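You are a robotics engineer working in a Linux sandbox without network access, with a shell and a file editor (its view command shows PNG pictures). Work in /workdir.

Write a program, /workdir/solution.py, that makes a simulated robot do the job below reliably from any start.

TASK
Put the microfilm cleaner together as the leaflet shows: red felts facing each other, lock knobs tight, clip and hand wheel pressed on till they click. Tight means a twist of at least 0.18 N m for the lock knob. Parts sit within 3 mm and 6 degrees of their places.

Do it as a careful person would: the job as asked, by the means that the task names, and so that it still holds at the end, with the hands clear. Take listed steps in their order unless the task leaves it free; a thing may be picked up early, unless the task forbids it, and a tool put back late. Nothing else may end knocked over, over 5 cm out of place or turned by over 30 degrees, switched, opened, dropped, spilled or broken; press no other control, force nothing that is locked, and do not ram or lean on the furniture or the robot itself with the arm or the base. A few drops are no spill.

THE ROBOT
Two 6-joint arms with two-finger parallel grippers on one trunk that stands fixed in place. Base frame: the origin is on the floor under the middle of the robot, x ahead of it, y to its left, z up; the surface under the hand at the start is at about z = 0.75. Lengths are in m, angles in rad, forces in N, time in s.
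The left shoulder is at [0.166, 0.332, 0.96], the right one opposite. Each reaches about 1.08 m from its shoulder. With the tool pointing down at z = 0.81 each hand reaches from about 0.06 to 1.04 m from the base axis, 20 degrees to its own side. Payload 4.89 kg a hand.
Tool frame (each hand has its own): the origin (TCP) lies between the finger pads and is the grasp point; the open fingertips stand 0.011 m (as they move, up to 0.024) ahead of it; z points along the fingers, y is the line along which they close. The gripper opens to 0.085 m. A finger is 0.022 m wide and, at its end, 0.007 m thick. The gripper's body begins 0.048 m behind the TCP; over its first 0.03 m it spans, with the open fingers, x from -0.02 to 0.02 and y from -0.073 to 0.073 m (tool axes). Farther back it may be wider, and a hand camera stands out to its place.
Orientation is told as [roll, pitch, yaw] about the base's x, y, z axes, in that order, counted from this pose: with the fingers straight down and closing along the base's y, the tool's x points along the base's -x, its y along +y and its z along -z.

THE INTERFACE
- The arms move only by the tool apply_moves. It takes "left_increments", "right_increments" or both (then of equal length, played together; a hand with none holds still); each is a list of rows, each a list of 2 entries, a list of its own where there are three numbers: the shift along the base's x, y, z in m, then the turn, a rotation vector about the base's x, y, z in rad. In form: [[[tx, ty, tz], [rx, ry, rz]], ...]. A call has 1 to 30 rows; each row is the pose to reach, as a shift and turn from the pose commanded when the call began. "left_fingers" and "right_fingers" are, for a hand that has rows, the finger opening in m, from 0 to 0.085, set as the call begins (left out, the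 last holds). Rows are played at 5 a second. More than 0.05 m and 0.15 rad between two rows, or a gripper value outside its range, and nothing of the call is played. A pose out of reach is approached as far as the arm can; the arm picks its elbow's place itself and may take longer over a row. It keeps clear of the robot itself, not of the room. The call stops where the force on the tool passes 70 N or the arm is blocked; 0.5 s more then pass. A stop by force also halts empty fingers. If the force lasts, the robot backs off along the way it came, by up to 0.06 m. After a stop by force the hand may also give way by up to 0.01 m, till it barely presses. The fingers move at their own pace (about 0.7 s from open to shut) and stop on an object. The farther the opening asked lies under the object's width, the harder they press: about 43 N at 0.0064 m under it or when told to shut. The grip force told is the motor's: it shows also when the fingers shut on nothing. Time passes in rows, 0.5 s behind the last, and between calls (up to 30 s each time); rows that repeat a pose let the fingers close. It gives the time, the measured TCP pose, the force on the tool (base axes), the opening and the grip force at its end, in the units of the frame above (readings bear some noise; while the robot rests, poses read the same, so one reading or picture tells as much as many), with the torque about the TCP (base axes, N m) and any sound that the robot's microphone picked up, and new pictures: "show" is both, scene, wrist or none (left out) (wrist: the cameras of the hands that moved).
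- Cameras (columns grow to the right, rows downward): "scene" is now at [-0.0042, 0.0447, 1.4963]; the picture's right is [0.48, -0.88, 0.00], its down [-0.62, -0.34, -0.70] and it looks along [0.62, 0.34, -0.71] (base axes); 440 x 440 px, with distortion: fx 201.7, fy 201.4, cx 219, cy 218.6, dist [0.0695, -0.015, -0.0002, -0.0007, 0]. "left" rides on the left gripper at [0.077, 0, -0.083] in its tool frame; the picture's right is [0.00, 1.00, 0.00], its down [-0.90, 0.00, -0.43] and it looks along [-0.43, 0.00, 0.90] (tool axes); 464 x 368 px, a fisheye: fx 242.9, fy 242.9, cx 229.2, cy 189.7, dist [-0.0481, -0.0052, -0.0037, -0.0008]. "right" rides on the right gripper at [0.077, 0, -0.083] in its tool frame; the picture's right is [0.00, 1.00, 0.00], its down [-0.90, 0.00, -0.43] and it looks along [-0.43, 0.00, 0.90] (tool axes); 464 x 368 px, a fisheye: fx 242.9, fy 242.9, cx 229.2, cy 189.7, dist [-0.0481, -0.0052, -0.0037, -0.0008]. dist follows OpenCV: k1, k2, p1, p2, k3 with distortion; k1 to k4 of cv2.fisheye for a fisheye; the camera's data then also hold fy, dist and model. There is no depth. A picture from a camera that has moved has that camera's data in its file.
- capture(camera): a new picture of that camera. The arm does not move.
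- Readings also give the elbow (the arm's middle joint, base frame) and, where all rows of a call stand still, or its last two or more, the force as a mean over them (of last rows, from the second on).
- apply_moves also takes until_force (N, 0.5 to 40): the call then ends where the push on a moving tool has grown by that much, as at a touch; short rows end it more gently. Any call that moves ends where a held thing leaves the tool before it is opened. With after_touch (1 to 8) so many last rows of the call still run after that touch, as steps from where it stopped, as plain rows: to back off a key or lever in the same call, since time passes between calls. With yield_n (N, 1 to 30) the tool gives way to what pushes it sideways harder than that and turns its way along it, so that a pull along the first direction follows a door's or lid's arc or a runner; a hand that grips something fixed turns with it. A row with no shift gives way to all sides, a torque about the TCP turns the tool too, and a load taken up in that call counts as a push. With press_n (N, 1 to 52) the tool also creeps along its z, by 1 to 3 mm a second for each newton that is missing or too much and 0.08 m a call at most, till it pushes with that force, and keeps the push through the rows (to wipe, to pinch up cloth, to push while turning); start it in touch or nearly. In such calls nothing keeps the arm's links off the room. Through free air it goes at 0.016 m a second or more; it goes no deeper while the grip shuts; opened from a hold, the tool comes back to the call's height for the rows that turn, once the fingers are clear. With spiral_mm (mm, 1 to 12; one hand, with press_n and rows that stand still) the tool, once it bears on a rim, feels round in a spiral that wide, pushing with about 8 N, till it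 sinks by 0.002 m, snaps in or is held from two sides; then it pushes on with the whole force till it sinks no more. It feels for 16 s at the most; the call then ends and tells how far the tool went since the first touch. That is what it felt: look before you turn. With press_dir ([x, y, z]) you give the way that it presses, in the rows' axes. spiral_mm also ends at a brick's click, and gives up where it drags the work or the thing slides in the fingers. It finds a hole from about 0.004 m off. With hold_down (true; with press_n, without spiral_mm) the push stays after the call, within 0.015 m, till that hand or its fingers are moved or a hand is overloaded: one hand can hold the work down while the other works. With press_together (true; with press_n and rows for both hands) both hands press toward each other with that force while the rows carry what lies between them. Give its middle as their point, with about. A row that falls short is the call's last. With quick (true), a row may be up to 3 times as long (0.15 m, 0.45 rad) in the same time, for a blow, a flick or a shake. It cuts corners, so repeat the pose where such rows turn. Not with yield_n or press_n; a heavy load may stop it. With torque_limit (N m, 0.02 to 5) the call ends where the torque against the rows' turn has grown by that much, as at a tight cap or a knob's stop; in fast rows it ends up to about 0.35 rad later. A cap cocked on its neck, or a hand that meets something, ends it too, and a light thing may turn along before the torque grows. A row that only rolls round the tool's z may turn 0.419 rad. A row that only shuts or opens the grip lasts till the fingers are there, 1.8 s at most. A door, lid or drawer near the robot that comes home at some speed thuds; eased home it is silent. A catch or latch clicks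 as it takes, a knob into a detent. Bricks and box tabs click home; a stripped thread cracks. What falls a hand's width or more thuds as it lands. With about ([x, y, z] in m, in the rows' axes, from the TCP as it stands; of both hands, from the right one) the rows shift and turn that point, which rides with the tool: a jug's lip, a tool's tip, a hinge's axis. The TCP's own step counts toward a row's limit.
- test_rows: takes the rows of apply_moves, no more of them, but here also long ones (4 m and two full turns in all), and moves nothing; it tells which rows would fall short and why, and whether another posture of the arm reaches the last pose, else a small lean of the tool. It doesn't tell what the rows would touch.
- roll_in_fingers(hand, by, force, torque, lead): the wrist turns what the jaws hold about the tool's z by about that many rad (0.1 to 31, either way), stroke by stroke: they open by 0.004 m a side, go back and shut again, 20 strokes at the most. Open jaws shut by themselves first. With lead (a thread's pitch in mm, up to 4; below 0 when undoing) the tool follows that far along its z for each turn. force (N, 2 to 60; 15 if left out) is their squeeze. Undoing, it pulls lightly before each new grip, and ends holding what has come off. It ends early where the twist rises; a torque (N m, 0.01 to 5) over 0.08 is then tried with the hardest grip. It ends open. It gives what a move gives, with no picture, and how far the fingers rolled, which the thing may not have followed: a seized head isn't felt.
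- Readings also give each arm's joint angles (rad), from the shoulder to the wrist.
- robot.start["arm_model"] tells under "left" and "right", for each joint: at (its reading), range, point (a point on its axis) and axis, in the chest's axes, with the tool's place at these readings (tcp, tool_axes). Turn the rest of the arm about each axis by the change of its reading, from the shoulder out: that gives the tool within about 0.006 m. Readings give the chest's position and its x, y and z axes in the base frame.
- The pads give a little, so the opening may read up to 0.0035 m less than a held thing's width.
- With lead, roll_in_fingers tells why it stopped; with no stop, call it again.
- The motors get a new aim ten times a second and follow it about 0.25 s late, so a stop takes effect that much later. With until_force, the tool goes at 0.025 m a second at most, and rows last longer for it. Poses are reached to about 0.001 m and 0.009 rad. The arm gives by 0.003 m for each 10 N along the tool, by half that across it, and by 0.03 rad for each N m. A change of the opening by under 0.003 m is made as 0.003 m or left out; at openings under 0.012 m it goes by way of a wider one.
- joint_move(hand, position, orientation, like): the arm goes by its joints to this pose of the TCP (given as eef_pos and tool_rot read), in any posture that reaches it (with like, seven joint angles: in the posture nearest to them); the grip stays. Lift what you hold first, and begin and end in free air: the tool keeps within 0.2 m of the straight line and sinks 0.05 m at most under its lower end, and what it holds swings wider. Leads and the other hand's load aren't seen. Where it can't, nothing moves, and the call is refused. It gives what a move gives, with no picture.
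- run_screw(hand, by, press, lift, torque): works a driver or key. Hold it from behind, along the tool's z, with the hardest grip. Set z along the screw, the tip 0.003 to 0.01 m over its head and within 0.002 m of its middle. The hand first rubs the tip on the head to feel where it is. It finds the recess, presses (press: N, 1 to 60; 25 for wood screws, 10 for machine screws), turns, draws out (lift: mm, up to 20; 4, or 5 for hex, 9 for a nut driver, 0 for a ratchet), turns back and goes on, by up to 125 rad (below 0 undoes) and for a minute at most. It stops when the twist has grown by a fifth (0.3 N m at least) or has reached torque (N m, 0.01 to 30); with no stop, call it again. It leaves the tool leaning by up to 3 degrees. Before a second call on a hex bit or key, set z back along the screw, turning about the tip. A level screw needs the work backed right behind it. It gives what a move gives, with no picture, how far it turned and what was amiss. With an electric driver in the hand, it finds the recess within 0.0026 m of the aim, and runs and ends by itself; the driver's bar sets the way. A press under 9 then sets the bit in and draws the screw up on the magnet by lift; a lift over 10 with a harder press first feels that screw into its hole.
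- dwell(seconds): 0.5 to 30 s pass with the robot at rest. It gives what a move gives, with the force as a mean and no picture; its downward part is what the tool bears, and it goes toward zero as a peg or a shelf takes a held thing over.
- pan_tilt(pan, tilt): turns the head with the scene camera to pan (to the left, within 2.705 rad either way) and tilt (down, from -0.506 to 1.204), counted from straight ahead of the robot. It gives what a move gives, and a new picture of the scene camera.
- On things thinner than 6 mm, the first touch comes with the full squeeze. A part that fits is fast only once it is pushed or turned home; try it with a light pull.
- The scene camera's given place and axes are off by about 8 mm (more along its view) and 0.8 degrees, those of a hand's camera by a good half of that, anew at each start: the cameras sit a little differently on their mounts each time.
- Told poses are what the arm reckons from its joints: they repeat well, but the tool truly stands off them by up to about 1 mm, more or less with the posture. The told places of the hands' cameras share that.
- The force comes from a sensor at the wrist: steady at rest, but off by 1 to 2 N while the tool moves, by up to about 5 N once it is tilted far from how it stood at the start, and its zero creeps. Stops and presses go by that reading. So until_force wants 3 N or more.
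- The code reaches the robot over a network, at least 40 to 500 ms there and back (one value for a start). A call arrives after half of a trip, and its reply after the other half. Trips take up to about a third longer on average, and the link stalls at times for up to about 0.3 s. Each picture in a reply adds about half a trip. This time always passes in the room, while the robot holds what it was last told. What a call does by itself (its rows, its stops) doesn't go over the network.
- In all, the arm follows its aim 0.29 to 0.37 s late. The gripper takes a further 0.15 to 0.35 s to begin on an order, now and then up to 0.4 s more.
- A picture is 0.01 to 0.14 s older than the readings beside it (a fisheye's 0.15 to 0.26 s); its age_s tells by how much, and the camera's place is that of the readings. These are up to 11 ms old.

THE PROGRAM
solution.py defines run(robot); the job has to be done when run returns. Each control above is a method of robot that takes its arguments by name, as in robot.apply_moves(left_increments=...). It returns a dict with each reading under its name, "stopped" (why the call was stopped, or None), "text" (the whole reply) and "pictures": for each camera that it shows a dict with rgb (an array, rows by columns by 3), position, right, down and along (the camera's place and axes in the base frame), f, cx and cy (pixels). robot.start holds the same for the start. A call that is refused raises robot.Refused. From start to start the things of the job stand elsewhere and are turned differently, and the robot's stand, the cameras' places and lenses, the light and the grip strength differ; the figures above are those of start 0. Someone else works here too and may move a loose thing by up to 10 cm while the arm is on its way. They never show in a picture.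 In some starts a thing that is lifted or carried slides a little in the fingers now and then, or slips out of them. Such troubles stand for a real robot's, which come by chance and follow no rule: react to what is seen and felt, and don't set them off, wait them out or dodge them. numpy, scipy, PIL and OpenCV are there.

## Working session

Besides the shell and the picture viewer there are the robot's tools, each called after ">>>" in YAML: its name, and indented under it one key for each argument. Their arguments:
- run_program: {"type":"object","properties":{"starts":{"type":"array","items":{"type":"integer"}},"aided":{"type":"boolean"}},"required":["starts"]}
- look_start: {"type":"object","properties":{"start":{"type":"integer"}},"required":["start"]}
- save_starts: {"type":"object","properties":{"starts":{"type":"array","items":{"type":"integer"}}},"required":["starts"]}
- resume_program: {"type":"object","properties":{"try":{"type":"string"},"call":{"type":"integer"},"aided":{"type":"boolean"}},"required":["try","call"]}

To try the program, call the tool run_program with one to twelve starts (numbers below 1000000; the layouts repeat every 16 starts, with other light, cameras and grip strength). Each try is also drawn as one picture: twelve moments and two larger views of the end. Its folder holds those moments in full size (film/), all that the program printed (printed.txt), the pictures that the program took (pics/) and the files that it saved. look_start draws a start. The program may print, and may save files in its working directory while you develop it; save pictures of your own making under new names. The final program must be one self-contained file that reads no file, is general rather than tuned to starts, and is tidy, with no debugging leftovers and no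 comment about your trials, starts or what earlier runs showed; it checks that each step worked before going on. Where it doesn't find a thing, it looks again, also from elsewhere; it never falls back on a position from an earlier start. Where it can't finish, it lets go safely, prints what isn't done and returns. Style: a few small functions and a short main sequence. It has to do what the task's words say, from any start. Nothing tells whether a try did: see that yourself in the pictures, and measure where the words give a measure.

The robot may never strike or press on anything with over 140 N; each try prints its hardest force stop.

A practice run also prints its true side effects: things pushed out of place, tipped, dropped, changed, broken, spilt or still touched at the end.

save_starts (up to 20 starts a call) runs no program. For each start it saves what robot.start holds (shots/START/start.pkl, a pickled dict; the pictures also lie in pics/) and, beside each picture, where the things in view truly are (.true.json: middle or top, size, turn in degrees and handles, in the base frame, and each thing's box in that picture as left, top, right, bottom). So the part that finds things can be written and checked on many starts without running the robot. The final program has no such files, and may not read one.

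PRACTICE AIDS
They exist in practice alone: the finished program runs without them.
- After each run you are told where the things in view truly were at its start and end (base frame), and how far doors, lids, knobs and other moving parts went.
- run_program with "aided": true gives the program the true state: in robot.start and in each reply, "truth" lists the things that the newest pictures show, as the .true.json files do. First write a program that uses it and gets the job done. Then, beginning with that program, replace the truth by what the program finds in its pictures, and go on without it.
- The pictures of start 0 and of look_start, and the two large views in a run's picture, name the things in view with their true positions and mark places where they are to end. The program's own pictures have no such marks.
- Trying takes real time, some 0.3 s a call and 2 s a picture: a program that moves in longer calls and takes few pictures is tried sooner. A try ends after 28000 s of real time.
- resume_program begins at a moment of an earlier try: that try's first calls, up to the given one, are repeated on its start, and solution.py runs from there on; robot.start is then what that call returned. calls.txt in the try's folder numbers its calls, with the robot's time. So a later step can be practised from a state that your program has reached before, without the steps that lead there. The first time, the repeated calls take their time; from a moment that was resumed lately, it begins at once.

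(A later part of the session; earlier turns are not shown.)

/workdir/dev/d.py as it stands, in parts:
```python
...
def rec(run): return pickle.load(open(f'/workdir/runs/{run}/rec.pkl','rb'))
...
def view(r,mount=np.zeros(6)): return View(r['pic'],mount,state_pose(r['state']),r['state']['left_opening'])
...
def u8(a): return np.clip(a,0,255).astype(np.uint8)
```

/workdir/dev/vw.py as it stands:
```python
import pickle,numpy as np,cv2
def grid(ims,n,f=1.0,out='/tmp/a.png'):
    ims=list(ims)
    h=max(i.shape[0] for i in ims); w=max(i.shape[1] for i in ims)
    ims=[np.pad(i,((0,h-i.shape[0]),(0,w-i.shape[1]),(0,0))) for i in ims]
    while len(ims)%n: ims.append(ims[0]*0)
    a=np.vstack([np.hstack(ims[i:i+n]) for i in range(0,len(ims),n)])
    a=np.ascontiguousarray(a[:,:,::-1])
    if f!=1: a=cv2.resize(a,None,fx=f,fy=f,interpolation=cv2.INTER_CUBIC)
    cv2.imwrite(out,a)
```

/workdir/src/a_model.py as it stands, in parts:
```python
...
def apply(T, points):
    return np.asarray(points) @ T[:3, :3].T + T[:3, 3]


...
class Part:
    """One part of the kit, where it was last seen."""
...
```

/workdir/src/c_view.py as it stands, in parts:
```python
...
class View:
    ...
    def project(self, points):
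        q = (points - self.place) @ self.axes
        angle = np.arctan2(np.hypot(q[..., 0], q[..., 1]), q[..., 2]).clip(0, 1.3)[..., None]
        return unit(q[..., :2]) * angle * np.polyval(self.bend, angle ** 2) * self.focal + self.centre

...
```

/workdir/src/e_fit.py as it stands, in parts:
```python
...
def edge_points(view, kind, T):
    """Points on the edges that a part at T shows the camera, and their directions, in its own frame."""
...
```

>>> run_program:
  starts: [48,49,50,51,52,53,54,55,56,57,58,59]
  aided: true

```text
start 48: the program ran to its end; ended at 621 s after 428 calls; force stops 0; side effects: none; picture: runs/012_start48/film.png
truly, at the start (base frame, m): film platter middle [0.908, 0.858, 0.769], turned 105.0 degrees; film platter middle [0.75, 0.143, 0.769], turned -54.0 degrees; film roll middle [0.491, 0.044, 0.767], turned 169.0 degrees; empty core middle [0.66, 0.8, 0.767], turned -84.0 degrees; guide roller middle [0.633, 0.858, 0.77], turned -70.0 degrees; dust roller middle [0.574, 0.742, 0.769], turned -138.0 degrees; felt pad block middle [0.661, 0.041, 0.77], turned 31.0 degrees; felt pad block middle [0.573, 0.226, 0.77], turned 165.0 degrees; lock knob middle [0.919, 0.723, 0.759], turned -88.0 degrees; lock knob middle [0.432, 0.191, 0.759], turned -23.0 degrees; pad clip middle [0.749, 0.745, 0.756], turned -78.0 degrees; hand wheel middle [0.926, 0.13, 0.77], turned -60.0 degrees; cleaner deck middle [0.66, 0.45, 0.79], turned -90.0 degrees
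truly, at the end (base frame, m): film platter middle [0.693, 0.365, 0.802], turned 94.0 degrees; film platter middle [0.693, 0.535, 0.802], turned 4.0 degrees; film roll middle [0.693, 0.535, 0.803], turned -114.0 degrees; empty core middle [0.693, 0.365, 0.803], turned -151.0 degrees; guide roller middle [0.606, 0.38, 0.803], turned -52.0 degrees; dust roller middle [0.605, 0.56, 0.802], turned -150.0 degrees; felt pad block middle [0.687, 0.023, 0.76], turned 6.0 degrees; felt pad block middle [0.616, 0.455, 0.8], turned 90.0 degrees; lock knob middle [0.693, 0.535, 0.831], turned 147.0 degrees; lock knob middle [0.692, 0.365, 0.831], turned 87.0 degrees; pad clip middle [0.606, 0.455, 0.827], turned -90.0 degrees; hand wheel middle [0.605, 0.324, 0.803], turned -93.0 degrees; cleaner deck middle [0.66, 0.45, 0.79], turned -90.0 degrees; leaflet middle [0.879, 0.45, 0.883], turned -90.0 degrees
truly, parts that move: lamp three post turns from -25 (shut) to 25 (open) degrees: 0 at the start, 0 to 0 on the way, 0 at the end; lamp three shade turns from -50 (shut) to 50 (open) degrees: 0 at the start, 0 to 0 on the way, 0 at the end
TROUBLE film platter  row 4  left the tool 80.3 [  90. -307.   58.]
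TROUBLE felt pad block  row 4  left the tool 450.4 [ -11. -332.   67.]
ODD POSE felt pad block [0.687, 0.023, 0.76] 90 [0.75, 0.77]
END clock 620.6 cpu 16.7

start 49: the program ran to its end; ended at 81 s after 51 calls; force stops 0; side effects: none; picture: runs/012_start49/film.png
truly, at the start (base frame, m): film platter middle [0.413, 0.614, 0.769], turned 2.0 degrees; film platter middle [0.612, -0.071, 0.769], turned -86.0 degrees; film roll middle [0.766, -0.063, 0.767], turned -51.0 degrees; empty core middle [0.644, 0.568, 0.767], turned 101.0 degrees; guide roller middle [0.854, 0.641, 0.77], turned -143.0 degrees; dust roller middle [0.763, 0.755, 0.769], turned 7.0 degrees; felt pad block middle [0.435, 0.097, 0.77], turned -23.0 degrees; felt pad block middle [0.718, 0.027, 0.77], turned -7.0 degrees; lock knob middle [0.631, 0.693, 0.759], turned -117.0 degrees; lock knob middle [0.578, -0.182, 0.759], turned -143.0 degrees; pad clip middle [0.751, 0.605, 0.756], turned 41.0 degrees; hand wheel middle [0.637, 0.084, 0.77], turned -160.0 degrees; cleaner deck middle [0.61, 0.3, 0.79], turned -90.0 degrees; leaflet middle [0.816, 0.293, 0.883], turned -89.0 degrees
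truly, at the end (base frame, m): film platter middle [0.643, 0.385, 0.802], turned 4.0 degrees; film platter middle [0.612, -0.071, 0.769], turned -86.0 degrees; film roll middle [0.766, -0.063, 0.767], turned -51.0 degrees; empty core middle [0.644, 0.568, 0.767], turned 101.0 degrees; guide roller middle [0.854, 0.641, 0.77], turned -143.0 degrees; felt pad block middle [0.435, 0.097, 0.77], turned -23.0 degrees; felt pad block middle [0.718, 0.027, 0.77], turned -7.0 degrees; lock knob middle [0.631, 0.693, 0.759], turned -117.0 degrees; lock knob middle [0.578, -0.182, 0.759], turned -143.0 degrees; pad clip middle [0.751, 0.605, 0.756], turned 41.0 degrees; hand wheel middle [0.637, 0.084, 0.77], turned -160.0 degrees; cleaner deck middle [0.61, 0.3, 0.79], turned -90.0 degrees; leaflet middle [0.816, 0.293, 0.883], turned -89.0 degrees; lamp three post middle [1.03, 0.45, 1.012], turned to 0.0 degrees (shut -25.0, open 25.0)
truly, parts that move: lamp three post turns from -25 (shut) to 25 (open) degrees: 0 at the start, 0 to 0 on the way, 0 at the end
TROUBLE film platter it did not go home 77.5 [34. 85. 42.]
END clock 80.6 cpu 2.9

start 50: the program ran to its end; ended at 95 s after 72 calls; force stops 0; side effects: none; picture: runs/012_start50/film.png
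truly, at the start (base frame, m): film platter middle [0.635, 0.695, 0.769], turned -97.0 degrees; film platter middle [0.788, -0.007, 0.769], turned 1.0 degrees; film roll middle [0.666, -0.015, 0.767], turned 18.0 degrees; empty core middle [0.478, 0.822, 0.767], turned -37.0 degrees; guide roller middle [0.661, 0.828, 0.77], turned -112.0 degrees; dust roller middle [0.893, 0.731, 0.769], turned 58.0 degrees; felt pad block middle [0.509, -0.004, 0.77], turned -22.0 degrees; felt pad block middle [0.656, 0.168, 0.77], turned 173.0 degrees; lock knob middle [0.465, 0.603, 0.759], turned 72.0 degrees; lock knob middle [0.588, 0.179, 0.759], turned 143.0 degrees; pad clip middle [0.52, 0.715, 0.756], turned -46.0 degrees; hand wheel middle [0.659, 0.076, 0.77], turned -157.0 degrees; cleaner deck middle [0.61, 0.4, 0.79], turned -90.0 degrees
truly, at the end (base frame, m): film platter middle [0.643, 0.485, 0.802], turned -90.0 degrees; film platter middle [0.643, 0.315, 0.802], turned -1.0 degrees; film roll middle [0.666, -0.015, 0.767], turned 18.0 degrees; guide roller middle [0.661, 0.828, 0.77], turned -112.0 degrees; felt pad block middle [0.509, -0.004, 0.77], turned -22.0 degrees; felt pad block middle [0.656, 0.168, 0.77], turned 173.0 degrees; lock knob middle [0.465, 0.603, 0.759], turned 72.0 degrees; lock knob middle [0.588, 0.179, 0.759], turned 143.0 degrees; pad clip middle [0.52, 0.715, 0.756], turned -46.0 degrees; hand wheel middle [0.659, 0.076, 0.77], turned -157.0 degrees; cleaner deck middle [0.61, 0.4, 0.79], turned -90.0 degrees; leaflet middle [0.829, 0.4, 0.883], turned -90.0 degrees
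truly, parts that move: lamp three post turns from -25 (shut) to 25 (open) degrees: 0 at the start, 0 to 0 on the way, 0 at the end
TROUBLE film platter it did not go home 91.9 [ 33. -86.  44.]
END clock 94.5 cpu 3.9

start 51: the program ran to its end; ended at 687 s after 417 calls; force stops 0; side effects: none; picture: runs/012_start51/film.png
truly, at the start (base frame, m): film platter middle [0.677, 0.724, 0.769], turned -120.0 degrees; film platter middle [0.683, 0.098, 0.769], turned -63.0 degrees; film roll middle [0.447, 0.3, 0.767], turned 128.0 degrees; empty core middle [0.433, 0.54, 0.767], turned -177.0 degrees; guide roller middle [0.47, 0.786, 0.77], turned -153.0 degrees; dust roller middle [0.663, 0.86, 0.769], turned -171.0 degrees; felt pad block middle [0.886, 0.131, 0.77], turned 104.0 degrees; felt pad block middle [0.685, -0.048, 0.77], turned -4.0 degrees; lock knob middle [0.875, 0.665, 0.759], turned -164.0 degrees; lock knob middle [0.825, -0.011, 0.759], turned -142.0 degrees; pad clip middle [0.76, 0.906, 0.756], turned -139.0 degrees; hand wheel middle [0.571, 0.021, 0.77], turned -10.0 degrees; cleaner deck middle [0.61, 0.4, 0.79], turned -90.0 degrees
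truly, at the end (base frame, m): film platter middle [0.643, 0.485, 0.802], turned -180.0 degrees; film platter middle [0.643, 0.315, 0.802], turned 1.0 degrees; film roll middle [0.643, 0.485, 0.803], turned 148.0 degrees; empty core middle [0.642, 0.315, 0.803], turned 144.0 degrees; guide roller middle [0.556, 0.33, 0.803], turned -112.0 degrees; dust roller middle [0.555, 0.51, 0.802], turned 179.0 degrees; felt pad block middle [0.567, 0.405, 0.8], turned 90.0 degrees; felt pad block middle [0.483, 0.363, 0.765], turned 20.0 degrees; lock knob middle [0.643, 0.485, 0.831], turned -23.0 degrees; lock knob middle [0.643, 0.315, 0.831], turned -7.0 degrees; pad clip middle [0.556, 0.405, 0.827], turned -90.0 degrees; hand wheel middle [0.556, 0.274, 0.803], turned -90.0 degrees; cleaner deck middle [0.61, 0.4, 0.79], turned -90.0 degrees; leaflet middle [0.829, 0.4, 0.883], turned -90.0 degrees
truly, parts that move: lamp three post turns from -25 (shut) to 25 (open) degrees: 0 at the start, 0 to 0 on the way, 0 at the end; lamp three shade turns from -50 (shut) to 50 (open) degrees: 0 at the start, 0 to 0 on the way, 0 at the end
TROUBLE felt pad block it is no longer where it was seen 464.4 [ 147. -300.   96.]
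END clock 686.3 cpu 14.6

start 52: the program ran to its end; ended at 85 s after 51 calls; force stops 0; side effects: none; picture: runs/012_start52/film.png
truly, at the start (base frame, m): film platter middle [0.592, 0.628, 0.769], turned -176.0 degrees; film platter middle [0.442, 0.117, 0.769], turned -91.0 degrees; film roll middle [0.699, 0.119, 0.767], turned -149.0 degrees; empty core middle [0.697, 0.777, 0.767], turned -62.0 degrees; guide roller middle [0.867, 0.615, 0.77], turned -87.0 degrees; dust roller middle [0.714, 0.625, 0.769], turned -110.0 degrees; felt pad block middle [0.648, -0.038, 0.77], turned 105.0 degrees; felt pad block middle [0.603, -0.102, 0.77], turned 162.0 degrees; lock knob middle [0.848, 0.696, 0.759], turned 75.0 degrees; lock knob middle [0.807, -0.157, 0.759], turned -144.0 degrees; pad clip middle [0.515, 0.755, 0.756], turned -105.0 degrees; hand wheel middle [0.842, -0.023, 0.77], turned 159.0 degrees; cleaner deck middle [0.66, 0.35, 0.79], turned -90.0 degrees; leaflet middle [0.87, 0.356, 0.883], turned -88.0 degrees
truly, at the end (base frame, m): film platter middle [0.693, 0.435, 0.802], turned 179.0 degrees; film platter middle [0.442, 0.117, 0.769], turned -91.0 degrees; film roll middle [0.699, 0.119, 0.767], turned -149.0 degrees; empty core middle [0.697, 0.777, 0.767], turned -62.0 degrees; guide roller middle [0.867, 0.615, 0.77], turned -87.0 degrees; dust roller middle [0.714, 0.625, 0.769], turned -110.0 degrees; felt pad block middle [0.648, -0.038, 0.77], turned 105.0 degrees; felt pad block middle [0.603, -0.102, 0.77], turned 162.0 degrees; lock knob middle [0.848, 0.696, 0.759], turned 75.0 degrees; lock knob middle [0.807, -0.157, 0.759], turned -144.0 degrees; pad clip middle [0.515, 0.755,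 0.756], turned -105.0 degrees; hand wheel middle [0.842, -0.023, 0.77], turned 159.0 degrees; cleaner deck middle [0.66, 0.35, 0.79], turned -90.0 degrees; leaflet middle [0.87, 0.356, 0.883], turned -88.0 degrees; lamp three post middle [1.08, 0.5, 1.012], turned to 0.0 degrees (shut -25.0, open 25.0)
truly, parts that move: lamp three post turns from -25 (shut) to 25 (open) degrees: 0 at the start, 0 to 0 on the way, 0 at the end
TROUBLE film platter it did not go home 81.1 [34. 84. 42.]
END clock 84.5 cpu 2.9

start 53: the program ran to its end; ended at 769 s after 399 calls; force stops 0; side effects: none; picture: runs/012_start53/film.png
truly, at the start (base frame, m): film platter middle [0.797, 0.687, 0.769], turned -82.0 degrees; film platter middle [0.706, 0.149, 0.769], turned -62.0 degrees; film roll middle [0.604, -0.009, 0.767], turned -56.0 degrees; empty core middle [0.918, 0.694, 0.767], turned -29.0 degrees; guide roller middle [0.882, 0.78, 0.77], turned 110.0 degrees; dust roller middle [0.615, 0.64, 0.769], turned 58.0 degrees; felt pad block middle [0.756, 0.024, 0.77], turned -17.0 degrees; felt pad block middle [0.869, 0.035, 0.77], turned 85.0 degrees; lock knob middle [0.777, 0.877, 0.759], turned -149.0 degrees; lock knob middle [0.467, 0.21, 0.759], turned -160.0 degrees; pad clip middle [0.68, 0.789, 0.756], turned -21.0 degrees; hand wheel middle [0.831, -0.033, 0.77], turned 111.0 degrees; cleaner deck middle [0.66, 0.4, 0.79], turned -90.0 degrees
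truly, at the end (base frame, m): film platter middle [0.693, 0.485, 0.802], turned -91.0 degrees; film platter middle [0.693, 0.315, 0.802], turned -89.0 degrees; film roll middle [0.692, 0.485, 0.803], turned 2.0 degrees; empty core middle [0.693, 0.315, 0.803], turned -62.0 degrees; guide roller middle [0.605, 0.33, 0.803], turned 167.0 degrees; dust roller middle [0.606, 0.51, 0.802], turned 58.0 degrees; felt pad block middle [0.616, 0.405, 0.8], turned 90.0 degrees; felt pad block middle [0.595, 0.405, 0.8], turned -90.0 degrees; lock knob middle [0.693, 0.315, 0.831], turned -42.0 degrees; lock knob middle [0.693, 0.485, 0.831], turned -7.0 degrees; pad clip middle [0.606, 0.405, 0.827], turned 90.0 degrees; hand wheel middle [0.606, 0.274, 0.803], turned -84.0 degrees; cleaner deck middle [0.66, 0.4, 0.79], turned -90.0 degrees; leaflet middle [0.879, 0.4, 0.883], turned -90.0 degrees
truly, parts that move: lamp three post turns from -25 (shut) to 25 (open) degrees: 0 at the start, 0 to 0 on the way, 0 at the end; lamp three shade turns from -50 (shut) to 50 (open) degrees: 0 at the start, 0 to 0 on the way, 0 at the end
TROUBLE film platter it is no longer where it was seen 61.3 [138. 287.  43.]
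END clock 767.8 cpu 15.4

start 54: the program ran to its end; ended at 74 s after 51 calls; force stops 0; side effects: none; picture: runs/012_start54/film.png
truly, at the start (base frame, m): film platter middle [0.486, 0.727, 0.769], turned 115.0 degrees; film platter middle [0.692, -0.017, 0.769], turned -95.0 degrees; film roll middle [0.473, 0.071, 0.767], turned 150.0 degrees; empty core middle [0.864, 0.593, 0.767], turned -129.0 degrees; guide roller middle [0.691, 0.536, 0.77], turned 158.0 degrees; dust roller middle [0.703, 0.784, 0.769], turned 67.0 degrees; felt pad block middle [0.807, -0.035, 0.77], turned -6.0 degrees; felt pad block middle [0.442, -0.103, 0.77], turned -178.0 degrees; lock knob middle [0.63, 0.549, 0.759], turned 37.0 degrees; lock knob middle [0.78, -0.157, 0.759], turned -106.0 degrees; pad clip middle [0.699, 0.633, 0.756], turned -136.0 degrees; hand wheel middle [0.535, -0.019, 0.77], turned 114.0 degrees; cleaner deck middle [0.61, 0.3, 0.79], turned -90.0 degrees; leaflet middle [0.829, 0.3, 0.883], turned -90.0 degrees
truly, at the end (base frame, m): film platter middle [0.643, 0.385, 0.802], turned 92.0 degrees; film platter middle [0.692, -0.017, 0.769], turned -95.0 degrees; film roll middle [0.473, 0.071, 0.767], turned 150.0 degrees; empty core middle [0.864, 0.593, 0.767], turned -129.0 degrees; guide roller middle [0.691, 0.536, 0.77], turned 158.0 degrees; dust roller middle [0.703, 0.784, 0.769], turned 67.0 degrees; felt pad block middle [0.807, -0.035, 0.77], turned -6.0 degrees; felt pad block middle [0.442, -0.103, 0.77], turned -178.0 degrees; lock knob middle [0.63, 0.549, 0.759], turned 37.0 degrees; lock knob middle [0.78, -0.157, 0.759], turned -106.0 degrees; pad clip middle [0.699, 0.633, 0.756], turned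 -136.0 degrees; hand wheel middle [0.535, -0.019, 0.77], turned 114.0 degrees; cleaner deck middle [0.61, 0.3, 0.79], turned -90.0 degrees; leaflet middle [0.829, 0.3, 0.883], turned -90.0 degrees; lamp three post middle [1.03, 0.45, 1.012], turned to 0.0 degrees (shut -25.0, open 25.0)
truly, parts that move: lamp three post turns from -25 (shut) to 25 (open) degrees: 0 at the start, 0 to 0 on the way, 0 at the end
TROUBLE film platter it did not go home 71.2 [34. 87. 72.]
END clock 74.1 cpu 3.0

start 55: the program ran to its end; ended at 545 s after 310 calls; force stops 0; side effects: none; picture: runs/012_start55/film.png
truly, at the start (base frame, m): film platter middle [0.855, 0.694, 0.769], turned -20.0 degrees; film platter middle [0.62, 0.011, 0.769], turned 60.0 degrees; film roll middle [0.421, -0.074, 0.767], turned 25.0 degrees; empty core middle [0.865, 0.555, 0.767], turned 2.0 degrees; guide roller middle [0.719, 0.723, 0.77], turned 38.0 degrees; dust roller middle [0.673, 0.63, 0.769], turned -43.0 degrees; felt pad block middle [0.683, -0.194, 0.77], turned 112.0 degrees; felt pad block middle [0.512, -0.06, 0.77], turned -63.0 degrees; lock knob middle [0.458, 0.552, 0.759], turned 134.0 degrees; lock knob middle [0.847, -0.087, 0.759], turned 161.0 degrees; pad clip middle [0.377, 0.497, 0.756], turned 78.0 degrees; hand wheel middle [0.769, -0.043, 0.77], turned -129.0 degrees; cleaner deck middle [0.61, 0.3, 0.79], turned -90.0 degrees; leaflet middle [0.818, 0.283, 0.883], turned -90.0 degrees
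truly, at the end (base frame, m): film platter middle [0.643, 0.215, 0.802], turned -90.0 degrees; film platter middle [0.642, 0.385, 0.802], turned 90.0 degrees; film roll middle [0.642, 0.385, 0.803], turned 56.0 degrees; empty core middle [0.643, 0.214, 0.803], turned 92.0 degrees; guide roller middle [0.719, 0.723, 0.77], turned 38.0 degrees; dust roller middle [0.673, 0.63, 0.769], turned -43.0 degrees; felt pad block middle [0.683, -0.194, 0.77], turned 112.0 degrees; felt pad block middle [0.56, 0.306, 0.8], turned 90.0 degrees; lock knob middle [0.643, 0.385, 0.831], turned -129.0 degrees; lock knob middle [0.643, 0.215, 0.831], turned -149.0 degrees; pad clip middle [0.377, 0.497, 0.756], turned 78.0 degrees; hand wheel middle [0.769, -0.043, 0.77], turned -129.0 degrees; cleaner deck middle [0.61, 0.3, 0.79], turned -90.0 degrees; leaflet middle [0.818, 0.283, 0.883], turned -90.0 degrees
truly, parts that move: lamp three post turns from -25 (shut) to 25 (open) degrees: 0 at the start, 0 to 0 on the way, 0 at the end; lamp three shade turns from -50 (shut) to 50 (open) degrees: 0 at the start, 0 to 0 on the way, 0 at the end
TROUBLE film roll it is no longer where it was seen 123.3 [-189. -374.   41.]
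TROUBLE felt pad block it did not go home 540.8 [-48.   6.  50.]
END clock 544.3 cpu 11.4

start 56: the program ran to its end; ended at 76 s after 51 calls; force stops 0; side effects: none; picture: runs/012_start56/film.png
truly, at the start (base frame, m): film platter middle [0.691, 0.583, 0.769], turned -85.0 degrees; film platter middle [0.748, 0.034, 0.769], turned -80.0 degrees; film roll middle [0.509, 0.033, 0.767], turned -1.0 degrees; empty core middle [0.899, 0.793, 0.767], turned -111.0 degrees; guide roller middle [0.921, 0.607, 0.77], turned -100.0 degrees; dust roller middle [0.555, 0.761, 0.769], turned 6.0 degrees; felt pad block middle [0.509, 0.229, 0.77], turned -78.0 degrees; felt pad block middle [0.658, 0.092, 0.77], turned 127.0 degrees; lock knob middle [0.686, 0.791, 0.759], turned 94.0 degrees; lock knob middle [0.857, 0.074, 0.759], turned 153.0 degrees; pad clip middle [0.766, 0.73, 0.756], turned -175.0 degrees; hand wheel middle [0.852, -0.099, 0.77], turned 127.0 degrees
truly, at the end (base frame, m): film platter middle [0.693, 0.435, 0.802], turned -93.0 degrees; film platter middle [0.748, 0.034, 0.769], turned -80.0 degrees; film roll middle [0.509, 0.033, 0.767], turned -1.0 degrees; empty core middle [0.899, 0.793, 0.767], turned -111.0 degrees; dust roller middle [0.555, 0.761, 0.769], turned 6.0 degrees; felt pad block middle [0.509, 0.229, 0.77], turned -78.0 degrees; felt pad block middle [0.658, 0.092, 0.77], turned 127.0 degrees; lock knob middle [0.686, 0.791, 0.759], turned 94.0 degrees; lock knob middle [0.857, 0.074, 0.759], turned 153.0 degrees; pad clip middle [0.766, 0.73, 0.756], turned -175.0 degrees; hand wheel middle [0.852, -0.099, 0.77], turned 127.0 degrees; cleaner deck middle [0.66, 0.35, 0.79], turned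 -90.0 degrees; leaflet middle [0.879, 0.35, 0.883], turned -90.0 degrees; lamp three post middle [1.08, 0.5, 1.012], turned to 0.0 degrees (shut -25.0, open 25.0)
truly, parts that move: lamp three post turns from -25 (shut) to 25 (open) degrees: 0 at the start, 0 to 0 on the way, 0 at the end
TROUBLE film platter it did not go home 72.6 [32. 85. 42.]
END clock 76.0 cpu 2.8

start 57: the program ran to its end; ended at 91 s after 51 calls; force stops 0; side effects: none; picture: runs/012_start57/film.png
truly, at the start (base frame, m): film platter middle [0.502, 0.652, 0.769], turned -119.0 degrees; film platter middle [0.784, -0.058, 0.769], turned -155.0 degrees; film roll middle [0.487, 0.151, 0.767], turned -82.0 degrees; empty core middle [0.451, 0.85, 0.767], turned 83.0 degrees; guide roller middle [0.695, 0.649, 0.77], turned -53.0 degrees; dust roller middle [0.647, 0.794, 0.769], turned 161.0 degrees; felt pad block middle [0.625, 0.072, 0.77], turned 152.0 degrees; felt pad block middle [0.73, 0.055, 0.77], turned 82.0 degrees; lock knob middle [0.526, 0.778, 0.759], turned -15.0 degrees; lock knob middle [0.677, 0.17, 0.759], turned 95.0 degrees; pad clip middle [0.749, 0.857, 0.756], turned -87.0 degrees; hand wheel middle [0.492, 0.069, 0.77], turned -98.0 degrees; cleaner deck middle [0.61, 0.4, 0.79], turned -90.0 degrees
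truly, at the end (base frame, m): film platter middle [0.643, 0.485, 0.802], turned 179.0 degrees; film platter middle [0.784, -0.058, 0.769], turned -155.0 degrees; film roll middle [0.487, 0.151, 0.767], turned -82.0 degrees; empty core middle [0.451, 0.85, 0.767], turned 83.0 degrees; guide roller middle [0.695, 0.649, 0.77], turned -53.0 degrees; dust roller middle [0.647, 0.794, 0.769], turned 161.0 degrees; felt pad block middle [0.625, 0.072, 0.77], turned 152.0 degrees; felt pad block middle [0.73, 0.055, 0.77], turned 82.0 degrees; lock knob middle [0.526, 0.778, 0.759], turned -15.0 degrees; lock knob middle [0.677, 0.17, 0.759], turned 95.0 degrees; pad clip middle [0.749, 0.857, 0.756], turned -87.0 degrees; hand wheel middle [0.492, 0.069, 0.77], turned -98.0 degrees; cleaner deck middle [0.61, 0.4, 0.79], turned -90.0 degrees; leaflet middle [0.822, 0.379, 0.883], turned -92.0 degrees; lamp three post middle [1.03, 0.55, 1.012], turned to 0.0 degrees (shut -25.0, open 25.0)
truly, parts that move: lamp three post turns from -25 (shut) to 25 (open) degrees: 0 at the start, 0 to 0 on the way, 0 at the end
TROUBLE film platter it did not go home 86.6 [34. 85. 75.]
END clock 90.5 cpu 2.9

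start 58: the program ran to its end; ended at 556 s after 377 calls; force stops 0; side effects: none; picture: runs/012_start58/film.png
truly, at the start (base frame, m): film platter middle [0.699, 0.678, 0.769], turned -90.0 degrees; film platter middle [0.665, 0.075, 0.769], turned -102.0 degrees; film roll middle [0.544, -0.069, 0.767], turned 133.0 degrees; empty core middle [0.544, 0.795, 0.767], turned 69.0 degrees; guide roller middle [0.661, 0.801, 0.77], turned 178.0 degrees; dust roller middle [0.428, 0.656, 0.769], turned 175.0 degrees; felt pad block middle [0.621, -0.016, 0.77], turned 104.0 degrees; felt pad block middle [0.76, 0.105, 0.77], turned -148.0 degrees; lock knob middle [0.792, 0.745, 0.759], turned 52.0 degrees; lock knob middle [0.83, 0.064, 0.759], turned -73.0 degrees; pad clip middle [0.575, 0.921, 0.756], turned 13.0 degrees; hand wheel middle [0.42, 0.261, 0.77], turned 45.0 degrees; cleaner deck middle [0.61, 0.4, 0.79], turned -90.0 degrees
truly, at the end (base frame, m): film platter middle [0.643, 0.485, 0.802], turned -94.0 degrees; film platter middle [0.643, 0.315, 0.802], turned -95.0 degrees; film roll middle [0.643, 0.485, 0.803], turned -153.0 degrees; empty core middle [0.643, 0.315, 0.803], turned 35.0 degrees; guide roller middle [0.556, 0.33, 0.803], turned -154.0 degrees; dust roller middle [0.555, 0.51, 0.802], turned 150.0 degrees; felt pad block middle [0.483, 0.462, 0.765], turned 153.0 degrees; felt pad block middle [0.567, 0.405, 0.8], turned 90.0 degrees; lock knob middle [0.643, 0.485, 0.831], turned -152.0 degrees; lock knob middle [0.643, 0.315, 0.831], turned 41.0 degrees; pad clip middle [0.556, 0.405, 0.827], turned 90.0 degrees; hand wheel middle [0.556, 0.274, 0.803], turned -89.0 degrees; cleaner deck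 middle [0.61, 0.4, 0.79], turned -90.0 degrees; leaflet middle [0.829, 0.4, 0.883], turned -90.0 degrees
truly, parts that move: lamp three post turns from -25 (shut) to 25 (open) degrees: 0 at the start, 0 to 0 on the way, 0 at the end; lamp three shade turns from -50 (shut) to 50 (open) degrees: 0 at the start, 0 to 0 on the way, 0 at the end
END clock 556.2 cpu 13.4

start 59: the program ran to its end; ended at 543 s after 379 calls; force stops 0; side effects: none; picture: runs/012_start59/film.png
truly, at the start (base frame, m): film platter middle [0.695, 0.672, 0.769], turned -110.0 degrees; film platter middle [0.629, 0.084, 0.769], turned -74.0 degrees; film roll middle [0.486, 0.044, 0.767], turned -14.0 degrees; empty core middle [0.462, 0.68, 0.767], turned -106.0 degrees; guide roller middle [0.564, 0.629, 0.77], turned 10.0 degrees; dust roller middle [0.602, 0.875, 0.769], turned -102.0 degrees; felt pad block middle [0.497, 0.198, 0.77], turned -130.0 degrees; felt pad block middle [0.826, 0.048, 0.77], turned -43.0 degrees; lock knob middle [0.871, 0.718, 0.759], turned -157.0 degrees; lock knob middle [0.747, -0.017, 0.759], turned -65.0 degrees; pad clip middle [0.678, 0.846, 0.756], turned 94.0 degrees; hand wheel middle [0.753, 0.059, 0.77], turned 109.0 degrees; cleaner deck middle [0.61, 0.4, 0.79], turned -90.0 degrees
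truly, at the end (base frame, m): film platter middle [0.642, 0.485, 0.802], turned -90.0 degrees; film platter middle [0.643, 0.315, 0.802], turned -95.0 degrees; film roll middle [0.642, 0.485, 0.803], turned 33.0 degrees; empty core middle [0.643, 0.315, 0.803], turned -147.0 degrees; guide roller middle [0.555, 0.33, 0.803], turned 49.0 degrees; dust roller middle [0.555, 0.51, 0.802], turned -123.0 degrees; felt pad block middle [0.566, 0.405, 0.8], turned 91.0 degrees; felt pad block middle [0.545, 0.405, 0.8], turned -90.0 degrees; lock knob middle [0.643, 0.485, 0.831], turned 29.0 degrees; lock knob middle [0.643, 0.315, 0.831], turned 54.0 degrees; pad clip middle [0.556, 0.405, 0.827], turned 90.0 degrees; hand wheel middle [0.556, 0.274, 0.803], turned -90.0 degrees; cleaner deck middle [0.61, 0.4, 0.79], turned -90.0 degrees; leaflet middle [0.829, 0.4, 0.883], turned -90.0 degrees
truly, parts that move: lamp three post turns from -25 (shut) to 25 (open) degrees: 0 at the start, 0 to 0 on the way, 0 at the end; lamp three shade turns from -50 (shut) to 50 (open) degrees: 0 at the start, 0 to 0 on the way, 0 at the end
END clock 542.9 cpu 13.3
```

```bash
cd /workdir; for s in 49 50 52 54 56 57; do echo "== $s"; grep -A30 'film platter' runs/012_start$s/log.txt | tail -11 | cut -c1-150; done
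```

```text
== 49
   shut    m 0.72 fit-prior [ 0.1 -0.4 -0.4] pitch -0.5 w 0.0248 | true-prior [ 0.2  0.2 -0.4] tilt 0 dyaw 0.2
   lift at 55.3 [-196.  314.    8.]
   lifted  m 0.74 fit-prior [-0.1 -0.3 -0.2] pitch -0.5 w 0.0248 | true-prior [ 0.9 -0.2 -0.7] tilt 0 dyaw 0.1
   above   m 0.68 fit-prior [ 0.  -0.6 -1.5] pitch 0.1 w 0.0248 | true-prior [ 0.7  0.2 -2.3] tilt 0 dyaw 5.0
   near    m 0.67 fit-prior [ 0.1 -0.8 -1.8] pitch 0.2 w 0.0248 | true-prior [ 0.7 -0.  -2. ] tilt 0 dyaw 4.9
   down 36.4 off [ 0.6 -0.3] [1.2, 0.4, -1.4]
   spiral 2.7 [ 0.6 -0.2] stopped in row 3 (left hand): it sank and bears again, or is held from two sides; the commanded pose is now the measured one
   down 2.7
   seated  m 0.72 fit-prior [-0.1 -0.5 -1.5] pitch -0.3 w 0.0248 | true-prior [ 0.4 -0.1 -1.7] tilt 0 dyaw 4.4
   TROUBLE film platter it did not go home 77.5 [34. 85. 42.]
END clock 80.6 cpu 2.9
== 50
   shut    m 0.68 fit-prior [ 0.5  0.2 -0.1] pitch 1.4 w 0.025 | true-prior [-1.3  0.5 -0.9] tilt 0 dyaw -0.4
   lift at 74.3 [ 178. -407.    8.]
   lifted  m 0.70 fit-prior [ 0.4  0.1 -0.5] pitch 1.2 w 0.025 | true-prior [-1.2  0.5 -1.3] tilt 0 dyaw -0.4
   above   m 0.64 fit-prior [-0.3  0.4 -2.6] pitch 0.4 w 0.025 | true-prior [-1.2 -0.8 -4.7] tilt 0 dyaw -2.0
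   near    m 0.60 fit-prior [ 0.1  0.2 -2.7] pitch 0.3 w 0.025 | true-prior [-0.3 -0.9 -4.1] tilt 0 dyaw -2.0
   down 4.3 off [ 0.4 -0. ] [0.0, 0.0, 0.3]
   spiral 4.4 [ 0.2 -0.8] stopped in row 3 (left hand): it sank and bears again, or is held from two sides; the commanded pose is now the measured one
   down 4.4
   seated  m 0.66 fit-prior [ 0.2  0.5 -2.8] pitch 0.3 w 0.025 | true-prior [-0.9  0.1 -3.9] tilt 0 dyaw -1.7
   TROUBLE film platter it did not go home 91.9 [ 33. -86.  44.]
END clock 94.5 cpu 3.9
== 52
   shut    m 0.65 fit-prior [-0.1  0.3 -0.5] pitch 0.3 w 0.0248 | true-prior [ 0.9  0.2 -2.1] tilt 0 dyaw -2.1
   lift at 62.3 [-67. 278.   9.]
   lifted  m 0.64 fit-prior [-0.1  0.2 -0.9] pitch 0.3 w 0.0248 | true-prior [ 1.4  0.8 -2.9] tilt 0 dyaw -2.1
   above   m 0.69 fit-prior [ 0.3  0.4 -1.8] pitch -0.8 w 0.0248 | true-prior [ 1.4  0.1 -2.7] tilt 0 dyaw -2.3
   near    m 0.69 fit-prior [-0.   0.1 -1.8] pitch -0.8 w 0.0248 | true-prior [ 0.9 -0.3 -2.4] tilt 0 dyaw -2.3
   down 2.6 off [ 0.4 -0.3] [0.0, -1.3, 0.5]
   spiral 2.6 [ 0.6 -1.2] stopped in row 3 (left hand): it sank and bears again, or is held from two sides; the commanded pose is now the measured one
   down 2.6
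   seated  m 0.61 fit-prior [ 0.3  0.3 -0.9] pitch 0.4 w 0.0248 | true-prior [ 1.3  1.  -2. ] tilt 0 dyaw -2.0
   TROUBLE film platter it did not go home 81.1 [34. 84. 42.]
END clock 84.5 cpu 2.9
== 54
   shut    m 0.73 fit-prior [-0.8 -0.1  0.7] pitch -0.9 w 0.0249 | true-prior [-0.1 -0.2 -0.1] tilt 0 dyaw -7.0
   lift at 52.8 [-122.  428.    7.]
   lifted  m 0.77 fit-prior [-0.8  0.2  0.3] pitch -0.8 w 0.0249 | true-prior [-0.4  0.6 -1. ] tilt 0 dyaw -7.0
   above   m 0.63 fit-prior [-0.4 -0.1  0.3] pitch -0.9 w 0.0249 | true-prior [-1.1  0.3 -0.3] tilt 0 dyaw -7.2
   near    m 0.67 fit-prior [ 0.1 -0.  -0.6] pitch -0.5 w 0.0249 | true-prior [-0.  -0.1 -0.4] tilt 0 dyaw -7.2
   down 34.2 off [0.3 0.1] [0.0, 0.0, 0.8]
   spiral 33.8 [0.7 1.5] stopped in row 3 (left hand): it sank and bears again, or is held from two sides; the commanded pose is now the measured one
   down 31.4
   seated  m 0.70 fit-prior [ 0.   0.1 -0.4] pitch 1.8 w 0.0249 | true-prior [-0.2 -0.2 -0.2] tilt 3 dyaw -6.4
   TROUBLE film platter it did not go home 71.2 [34. 87. 72.]
END clock 74.1 cpu 3.0
== 56
   shut    m 0.60 fit-prior [ 0.2 -0.1 -0.4] pitch 0.4 w 0.0248 | true-prior [ 1.2  0.7 -2.4] tilt 0 dyaw -2.7
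   lift at 57.9 [ 31. 232.   9.]
   lifted  m 0.65 fit-prior [-0.1 -0.1 -0.7] pitch 0.4 w 0.0248 | true-prior [ 0.7  0.7 -3.3] tilt 0 dyaw -2.6
   above   m 0.68 fit-prior [ 0.8 -0.  -1.9] pitch 0.8 w 0.0248 | true-prior [ 1.   0.9 -3.3] tilt 0 dyaw -2.9
   near    m 0.68 fit-prior [ 0.9 -0.2 -1.8] pitch 0.8 w 0.0248 | true-prior [ 1.6 -0.  -2.8] tilt 0 dyaw -2.9
   down 36.6 off [-0. -0.] [0.5, -0.8, 0.1]
   spiral 2.3 [-0.6 -0.2] stopped in row 3 (left hand): it sank and bears again, or is held from two sides; the commanded pose is now the measured one
   down 2.3
   seated  m 0.52 fit-prior [ 0.1 -0.2  0.7] pitch -0.1 w 0.0248 | true-prior [ 0.9 -0.2 -2.2] tilt 0 dyaw -3.2
   TROUBLE film platter it did not go home 72.6 [32. 85. 42.]
END clock 76.0 cpu 2.8
== 57
   shut    m 0.70 fit-prior [-0.6  0.3 -0. ] pitch -0.9 w 0.0248 | true-prior [-0.1  0.4 -0.9] tilt 0 dyaw -9.5
   lift at 65.8 [-108.  252.    8.]
   lifted  m 0.70 fit-prior [-0.5 -0.2 -0.3] pitch -0.9 w 0.0248 | true-prior [-0.1  0.2 -1.4] tilt 0 dyaw -9.4
   above   m 0.75 fit-prior [-0.6  0.6 -0.4] pitch -0.8 w 0.0248 | true-prior [-0.6  0.5 -2. ] tilt 0 dyaw -9.8
   near    m 0.76 fit-prior [-0.5  0.2 -0.6] pitch -0.8 w 0.0248 | true-prior [-0.6  0.4 -2.1] tilt 0 dyaw -9.8
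   down 35.7 off [ 0.4 -0.3] [0.1, 0.2, 1.0]
   spiral 35.6 [0.4 0.5] stopped in row 3 (left hand): it sank and bears again, or is held from two sides; the commanded pose is now the measured one
   down 35.4
   seated  m 0.75 fit-prior [-0.1  0.6 -0.6] pitch 0.9 w 0.0248 | true-prior [ 0.4 -0.2 -1. ] tilt 2 dyaw -8.7
   TROUBLE film platter it did not go home 86.6 [34. 85. 75.]
END clock 90.5 cpu 2.9
```

```bash
cd /workdir && for s in 51 58 55; do echo "== $s"; awk '/^felt/{f=1} /^dust/{f=0} f' runs/012_start$s/log.txt | grep -v -E 'high|pre  |lift at' | cut -c1-140 | tail -32; done
```

```text
== 51
   near    m 0.90 fit-prior [-0.6  0.3  0.8] pitch -1.1 w 0.03 | true-prior [0.1 0.5 0. ] tilt 0 dyaw -0.0
   down 0.3 off [-0.7  0.3] [0.1, 1.0, 1.3]
   seated  m 0.92 fit-prior [ 0.1 -0.1 -0.1] pitch -1.9 w 0.03 | true-prior [ 0.  -0.3 -0.1] tilt 0 dyaw -0.1
   done    m 0.75 fit-prior [-0.6  0.3 -0.3] pitch -0.0 w 0.0596 | true-prior [-0.7 -0.  -0.8] tilt 0 dyaw 2.1
felt pad block 497.4
   at      m 0.88 fit-prior [0. 0. 0.] pitch 0.0 w 0.0477 | true-prior [ 0.4  0.4 -1.8] tilt 0 dyaw 0.2
   shut    m 0.83 fit-prior [ 0.8  0.  -1.1] pitch 1.0 w 0.03 | true-prior [ 0.4  0.3 -1.1] tilt 0 dyaw 0.6
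   lifted  m 0.89 fit-prior [ 0.8 -0.  -1.3] pitch 1.6 w 0.03 | true-prior [ 0.6  0.6 -1.2] tilt 0 dyaw 0.5
   above   m 0.74 fit-prior [ 0.1  0.2 -0.7] pitch -0.3 w 0.03 | true-prior [ 0.   0.2 -1.2] tilt 0 dyaw 0.2
   near    m 0.49 fit-prior [ 0.1  0.3 -1.1] pitch -4.2 w 0.03 | true-prior [-3.8  0.4  8.2] tilt 37 dyaw 0.4
   down 20.4 off [-0. -0.] [0.8, 0.2, -0.6]
   spiral -8.5 [-4.6 -0. ] stopped in row 3 (left hand): it sank and bears again, or is held from two sides; the commanded pose is now the m
   down -2.8
   seated  m 0.56 fit-prior [ 0.7 -0.  -2.2] pitch -5.3 w 0.03 | true-prior [-4.2  0.4  9. ] tilt 41 dyaw -0.1
   done    m 0.56 fit-prior [-0.1 -0.2  0.3] pitch 0.0 w 0.0596 | true-prior [21.1 -0.1 -0.9] tilt 0 dyaw -179.6
pad clip 534.7
   OTHER MOVED felt pad block [0.483, 0.363, 0.765]
   OTHER MOVED felt pad block [0.483, 0.363, 0.765]
   at      m 0.90 fit-prior [0. 0. 0.] pitch 0.0 w 0.0455 | true-prior [-0.  -0.2 -1.1] tilt 0 dyaw 0.4
   shut    m 0.98 fit-prior [0.3 0.2 0.3] pitch -1.5 w 0.0281 | true-prior [ 0.1  0.2 -1.2] tilt 0 dyaw 0.3
   lifted  m 0.98 fit-prior [0.2 0.3 0.4] pitch -1.1 w 0.0281 | true-prior [-0.3  0.3 -1.2] tilt 0 dyaw 0.3
   above   m 0.93 fit-prior [ 0.6 -0.   0. ] pitch -0.2 w 0.0281 | true-prior [ 0.9  0.2 -0.8] tilt 0 dyaw 0.2
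   near    m 0.95 fit-prior [ 0.6  0.1 -0.7] pitch -0.1 w 0.0281 | true-prior [-0.1  0.4 -1.2] tilt 0 dyaw -0.1
   down 0.4 off [0.2 0. ] [0.4, 0.4, 0.8]
   seated  m 0.95 fit-prior [ 0.2  0.1 -0.2] pitch 0.0 w 0.0281 | true-prior [-0.1  0.5 -1.6] tilt 0 dyaw -0.3
   touch 0.7
   press 0.5 [-0.9, 0.7, 7.6]
   press 0.4 [-3.3, 0.9, 15.0]
   press 0.2 [-5.0, 0.6, 22.5]
   [heard] 574.8 snap
   press -0.7 [-6.4, 0.6, 26.9]
   done    m 0.78 fit-prior [0.2 0.3 0.3] pitch 0.0 w 0.0603 | true-prior [-0.   0.3 -0.2] tilt 0 dyaw 0.0
== 58
   seated  m 0.88 fit-prior [0.2 0.2 0.3] pitch -1.5 w 0.0299 | true-prior [ 0.4  0.6 -1.3] tilt 0 dyaw 0.2
   done    m 0.77 fit-prior [ 0.1 -0.3 -0.2] pitch -0.0 w 0.0609 | true-prior [ 0.2  0.5 -1.5] tilt 0 dyaw -0.4
felt pad block 378.9
   at      m 0.77 fit-prior [0. 0. 0.] pitch -0.0 w 0.0476 | true-prior [-0.1 -0.9 -2.1] tilt 0 dyaw 0.6
   shut    m 0.77 fit-prior [0.4 0.3 0.3] pitch -2.2 w 0.0299 | true-prior [ 0.1 -0.2 -1.1] tilt 0 dyaw -0.9
   lifted  m 0.71 fit-prior [-0.5  0.1  1.3] pitch -2.0 w 0.0299 | true-prior [ 0.9 -1.1 -1.2] tilt 0 dyaw -0.5
   above   m 0.80 fit-prior [ 2.5  0.1 -2.3] pitch 1.6 w 0.0299 | true-prior [ 0.5  0.5 -1.8] tilt 0 dyaw -0.5
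   near    m 0.51 fit-prior [-1.5  0.   0.3] pitch 0.1 w 0.0299 | true-prior [-2.9  0.5  8.7] tilt 38 dyaw -0.4
   down 19.5 off [-0.4  0.5] [-0.5, 0.3, -1.3]
   spiral -9.7 [-5.  -0.3] stopped in row 3 (left hand): it sank and bears again, or is held from two sides; the commanded pose is now the m
   down -3.2
   seated  m 0.69 fit-prior [ 6.5  0.4 -7.5] pitch 0.6 w 0.0299 | true-prior [-3.7 -0.   9.7] tilt 45 dyaw -0.2
   done    m 0.54 fit-prior [ 0.7 -0.2  0.6] pitch -0.0 w 0.0609 | true-prior [20.9  0.6 -1.5] tilt 0 dyaw -179.2
pad clip 411.3
   OTHER MOVED felt pad block [0.483, 0.462, 0.765]
   OTHER MOVED felt pad block [0.483, 0.462, 0.765]
   at      m 0.94 fit-prior [0. 0. 0.] pitch -0.0 w 0.0456 | true-prior [-1.2  0.3 -1.6] tilt 0 dyaw -0.1
   shut    m 1.00 fit-prior [-0.   0.   0.4] pitch -1.1 w 0.0281 | true-prior [-1.3  0.2 -1.9] tilt 0 dyaw 0.2
   lifted  m 0.98 fit-prior [-0.2  0.1  0.8] pitch -1.5 w 0.0281 | true-prior [-0.7  0.1 -2. ] tilt 0 dyaw 0.5
   above   m 0.95 fit-prior [-0.3  0.3  1.9] pitch 2.7 w 0.0281 | true-prior [-0.3  0.2 -2. ] tilt 5 dyaw -0.0
   near    m 0.95 fit-prior [-0.3 -0.1  0.7] pitch 3.0 w 0.0281 | true-prior [-0.5  0.2 -1.7] tilt 4 dyaw -0.2
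   down 5.6 off [0.  0.4] [-0.3, 0.3, -1.2]
   spiral 0.5 [-0.6 -0.4] None
   down 0.7
   seated  m 0.97 fit-prior [-0.1 -0.1  0.8] pitch 2.4 w 0.0281 | true-prior [ 0.1  0.1 -1.7] tilt 1 dyaw -0.2
   touch -0.1
   press -0.2 [-2.2, -0.2, 7.2]
   press -0.3 [-3.9, -0.5, 14.7]
   press -0.4 [-5.7, -0.9, 21.9]
   [heard] 464.7 snap
   press -1.4 [-7.0, -0.9, 26.7]
   done    m 0.76 fit-prior [ 0.6 -0.3  0.5] pitch -0.0 w 0.0609 | true-prior [ 0.6  0.4 -1. ] tilt 0 dyaw 0.4
== 55
felt pad block 504.8
   at      m 0.91 fit-prior [0. 0. 0.] pitch 0.0 w 0.0489 | true-prior [0.2 0.3 0.3] tilt 0 dyaw -0.0
   shut    m 0.94 fit-prior [ 0.  -0.   0.8] pitch -1.8 w 0.0299 | true-prior [-0.3 -0.1  1.3] tilt 0 dyaw -0.8
   lifted  m 0.88 fit-prior [0.3 0.3 0.6] pitch -0.9 w 0.0299 | true-prior [-0.1 -0.2  1.3] tilt 0 dyaw -0.4
   above   m 0.63 fit-prior [ 0.1 -0.1  0.2] pitch 2.6 w 0.0299 | true-prior [ 0.7  0.8 -3.2] tilt 2 dyaw 0.3
   near    m 0.51 fit-prior [-7.2 -0.4 11.7] pitch -2.0 w 0.0299 | true-prior [ 0.8  0.6 -2.4] tilt 2 dyaw -0.1
   down 3.1 off [-0.1  0. ] [-0.1, 0.0, 0.9]
   spiral 3.5 [-6.6  1.4] stopped in row 3 (left hand): it sank and bears again, or is held from two sides; the commanded pose is now the me
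   down 3.5
   seated  m 0.49 fit-prior [-4.5  0.6  7.4] pitch -0.5 w 0.0299 | true-prior [ 0.   0.5 -2.6] tilt 3 dyaw -0.4
   TROUBLE felt pad block it did not go home 540.8 [-48.   6.  50.]
END clock 544.3 cpu 11.4
```

```bash
cd /workdir && cat > dev/m1.py <<'E'
from d import *
name=sys.argv[1]; tags=sys.argv[2].split(','); rs=sys.argv[3].split(','); half=int(sys.argv[4]); f=int(sys.argv[5])
ims=[]
for s in rs:
    R=rec('012_start'+s); m=R['extra']['mount']
    for tag in tags:
        r=[r for r in R['rec'] if r['tag']==tag+' '+name and 'fit' in r][0]
        v=view(r,m); p=Part(name,r['fit']); c=v.project(apply(p.T,[0,0,p.height*0.8]))
        M=np.array([[f,0,f*(half-c[0])],[0,f,f*(half-c[1])]])
        im=cv2.warpAffine(u8(v.rgb),M,(2*half*f,2*half*f),flags=cv2.INTER_CUBIC)
        if len(sys.argv)>6:
            P,_=edge_points(v,p.kind,p.T)
            for q in v.project(apply(p.T,P)): cv2.circle(im,tuple(np.round((M@[*q,1])*16).astype(int)),14,(0,255,0),-1,cv2.LINE_AA,4)
        ims.append(im)
grid(ims,len(tags))
E
python3 dev/m1.py "film platter" high,pre,at,above 54,57,50 42 4 o
```

```text
(no output)
```

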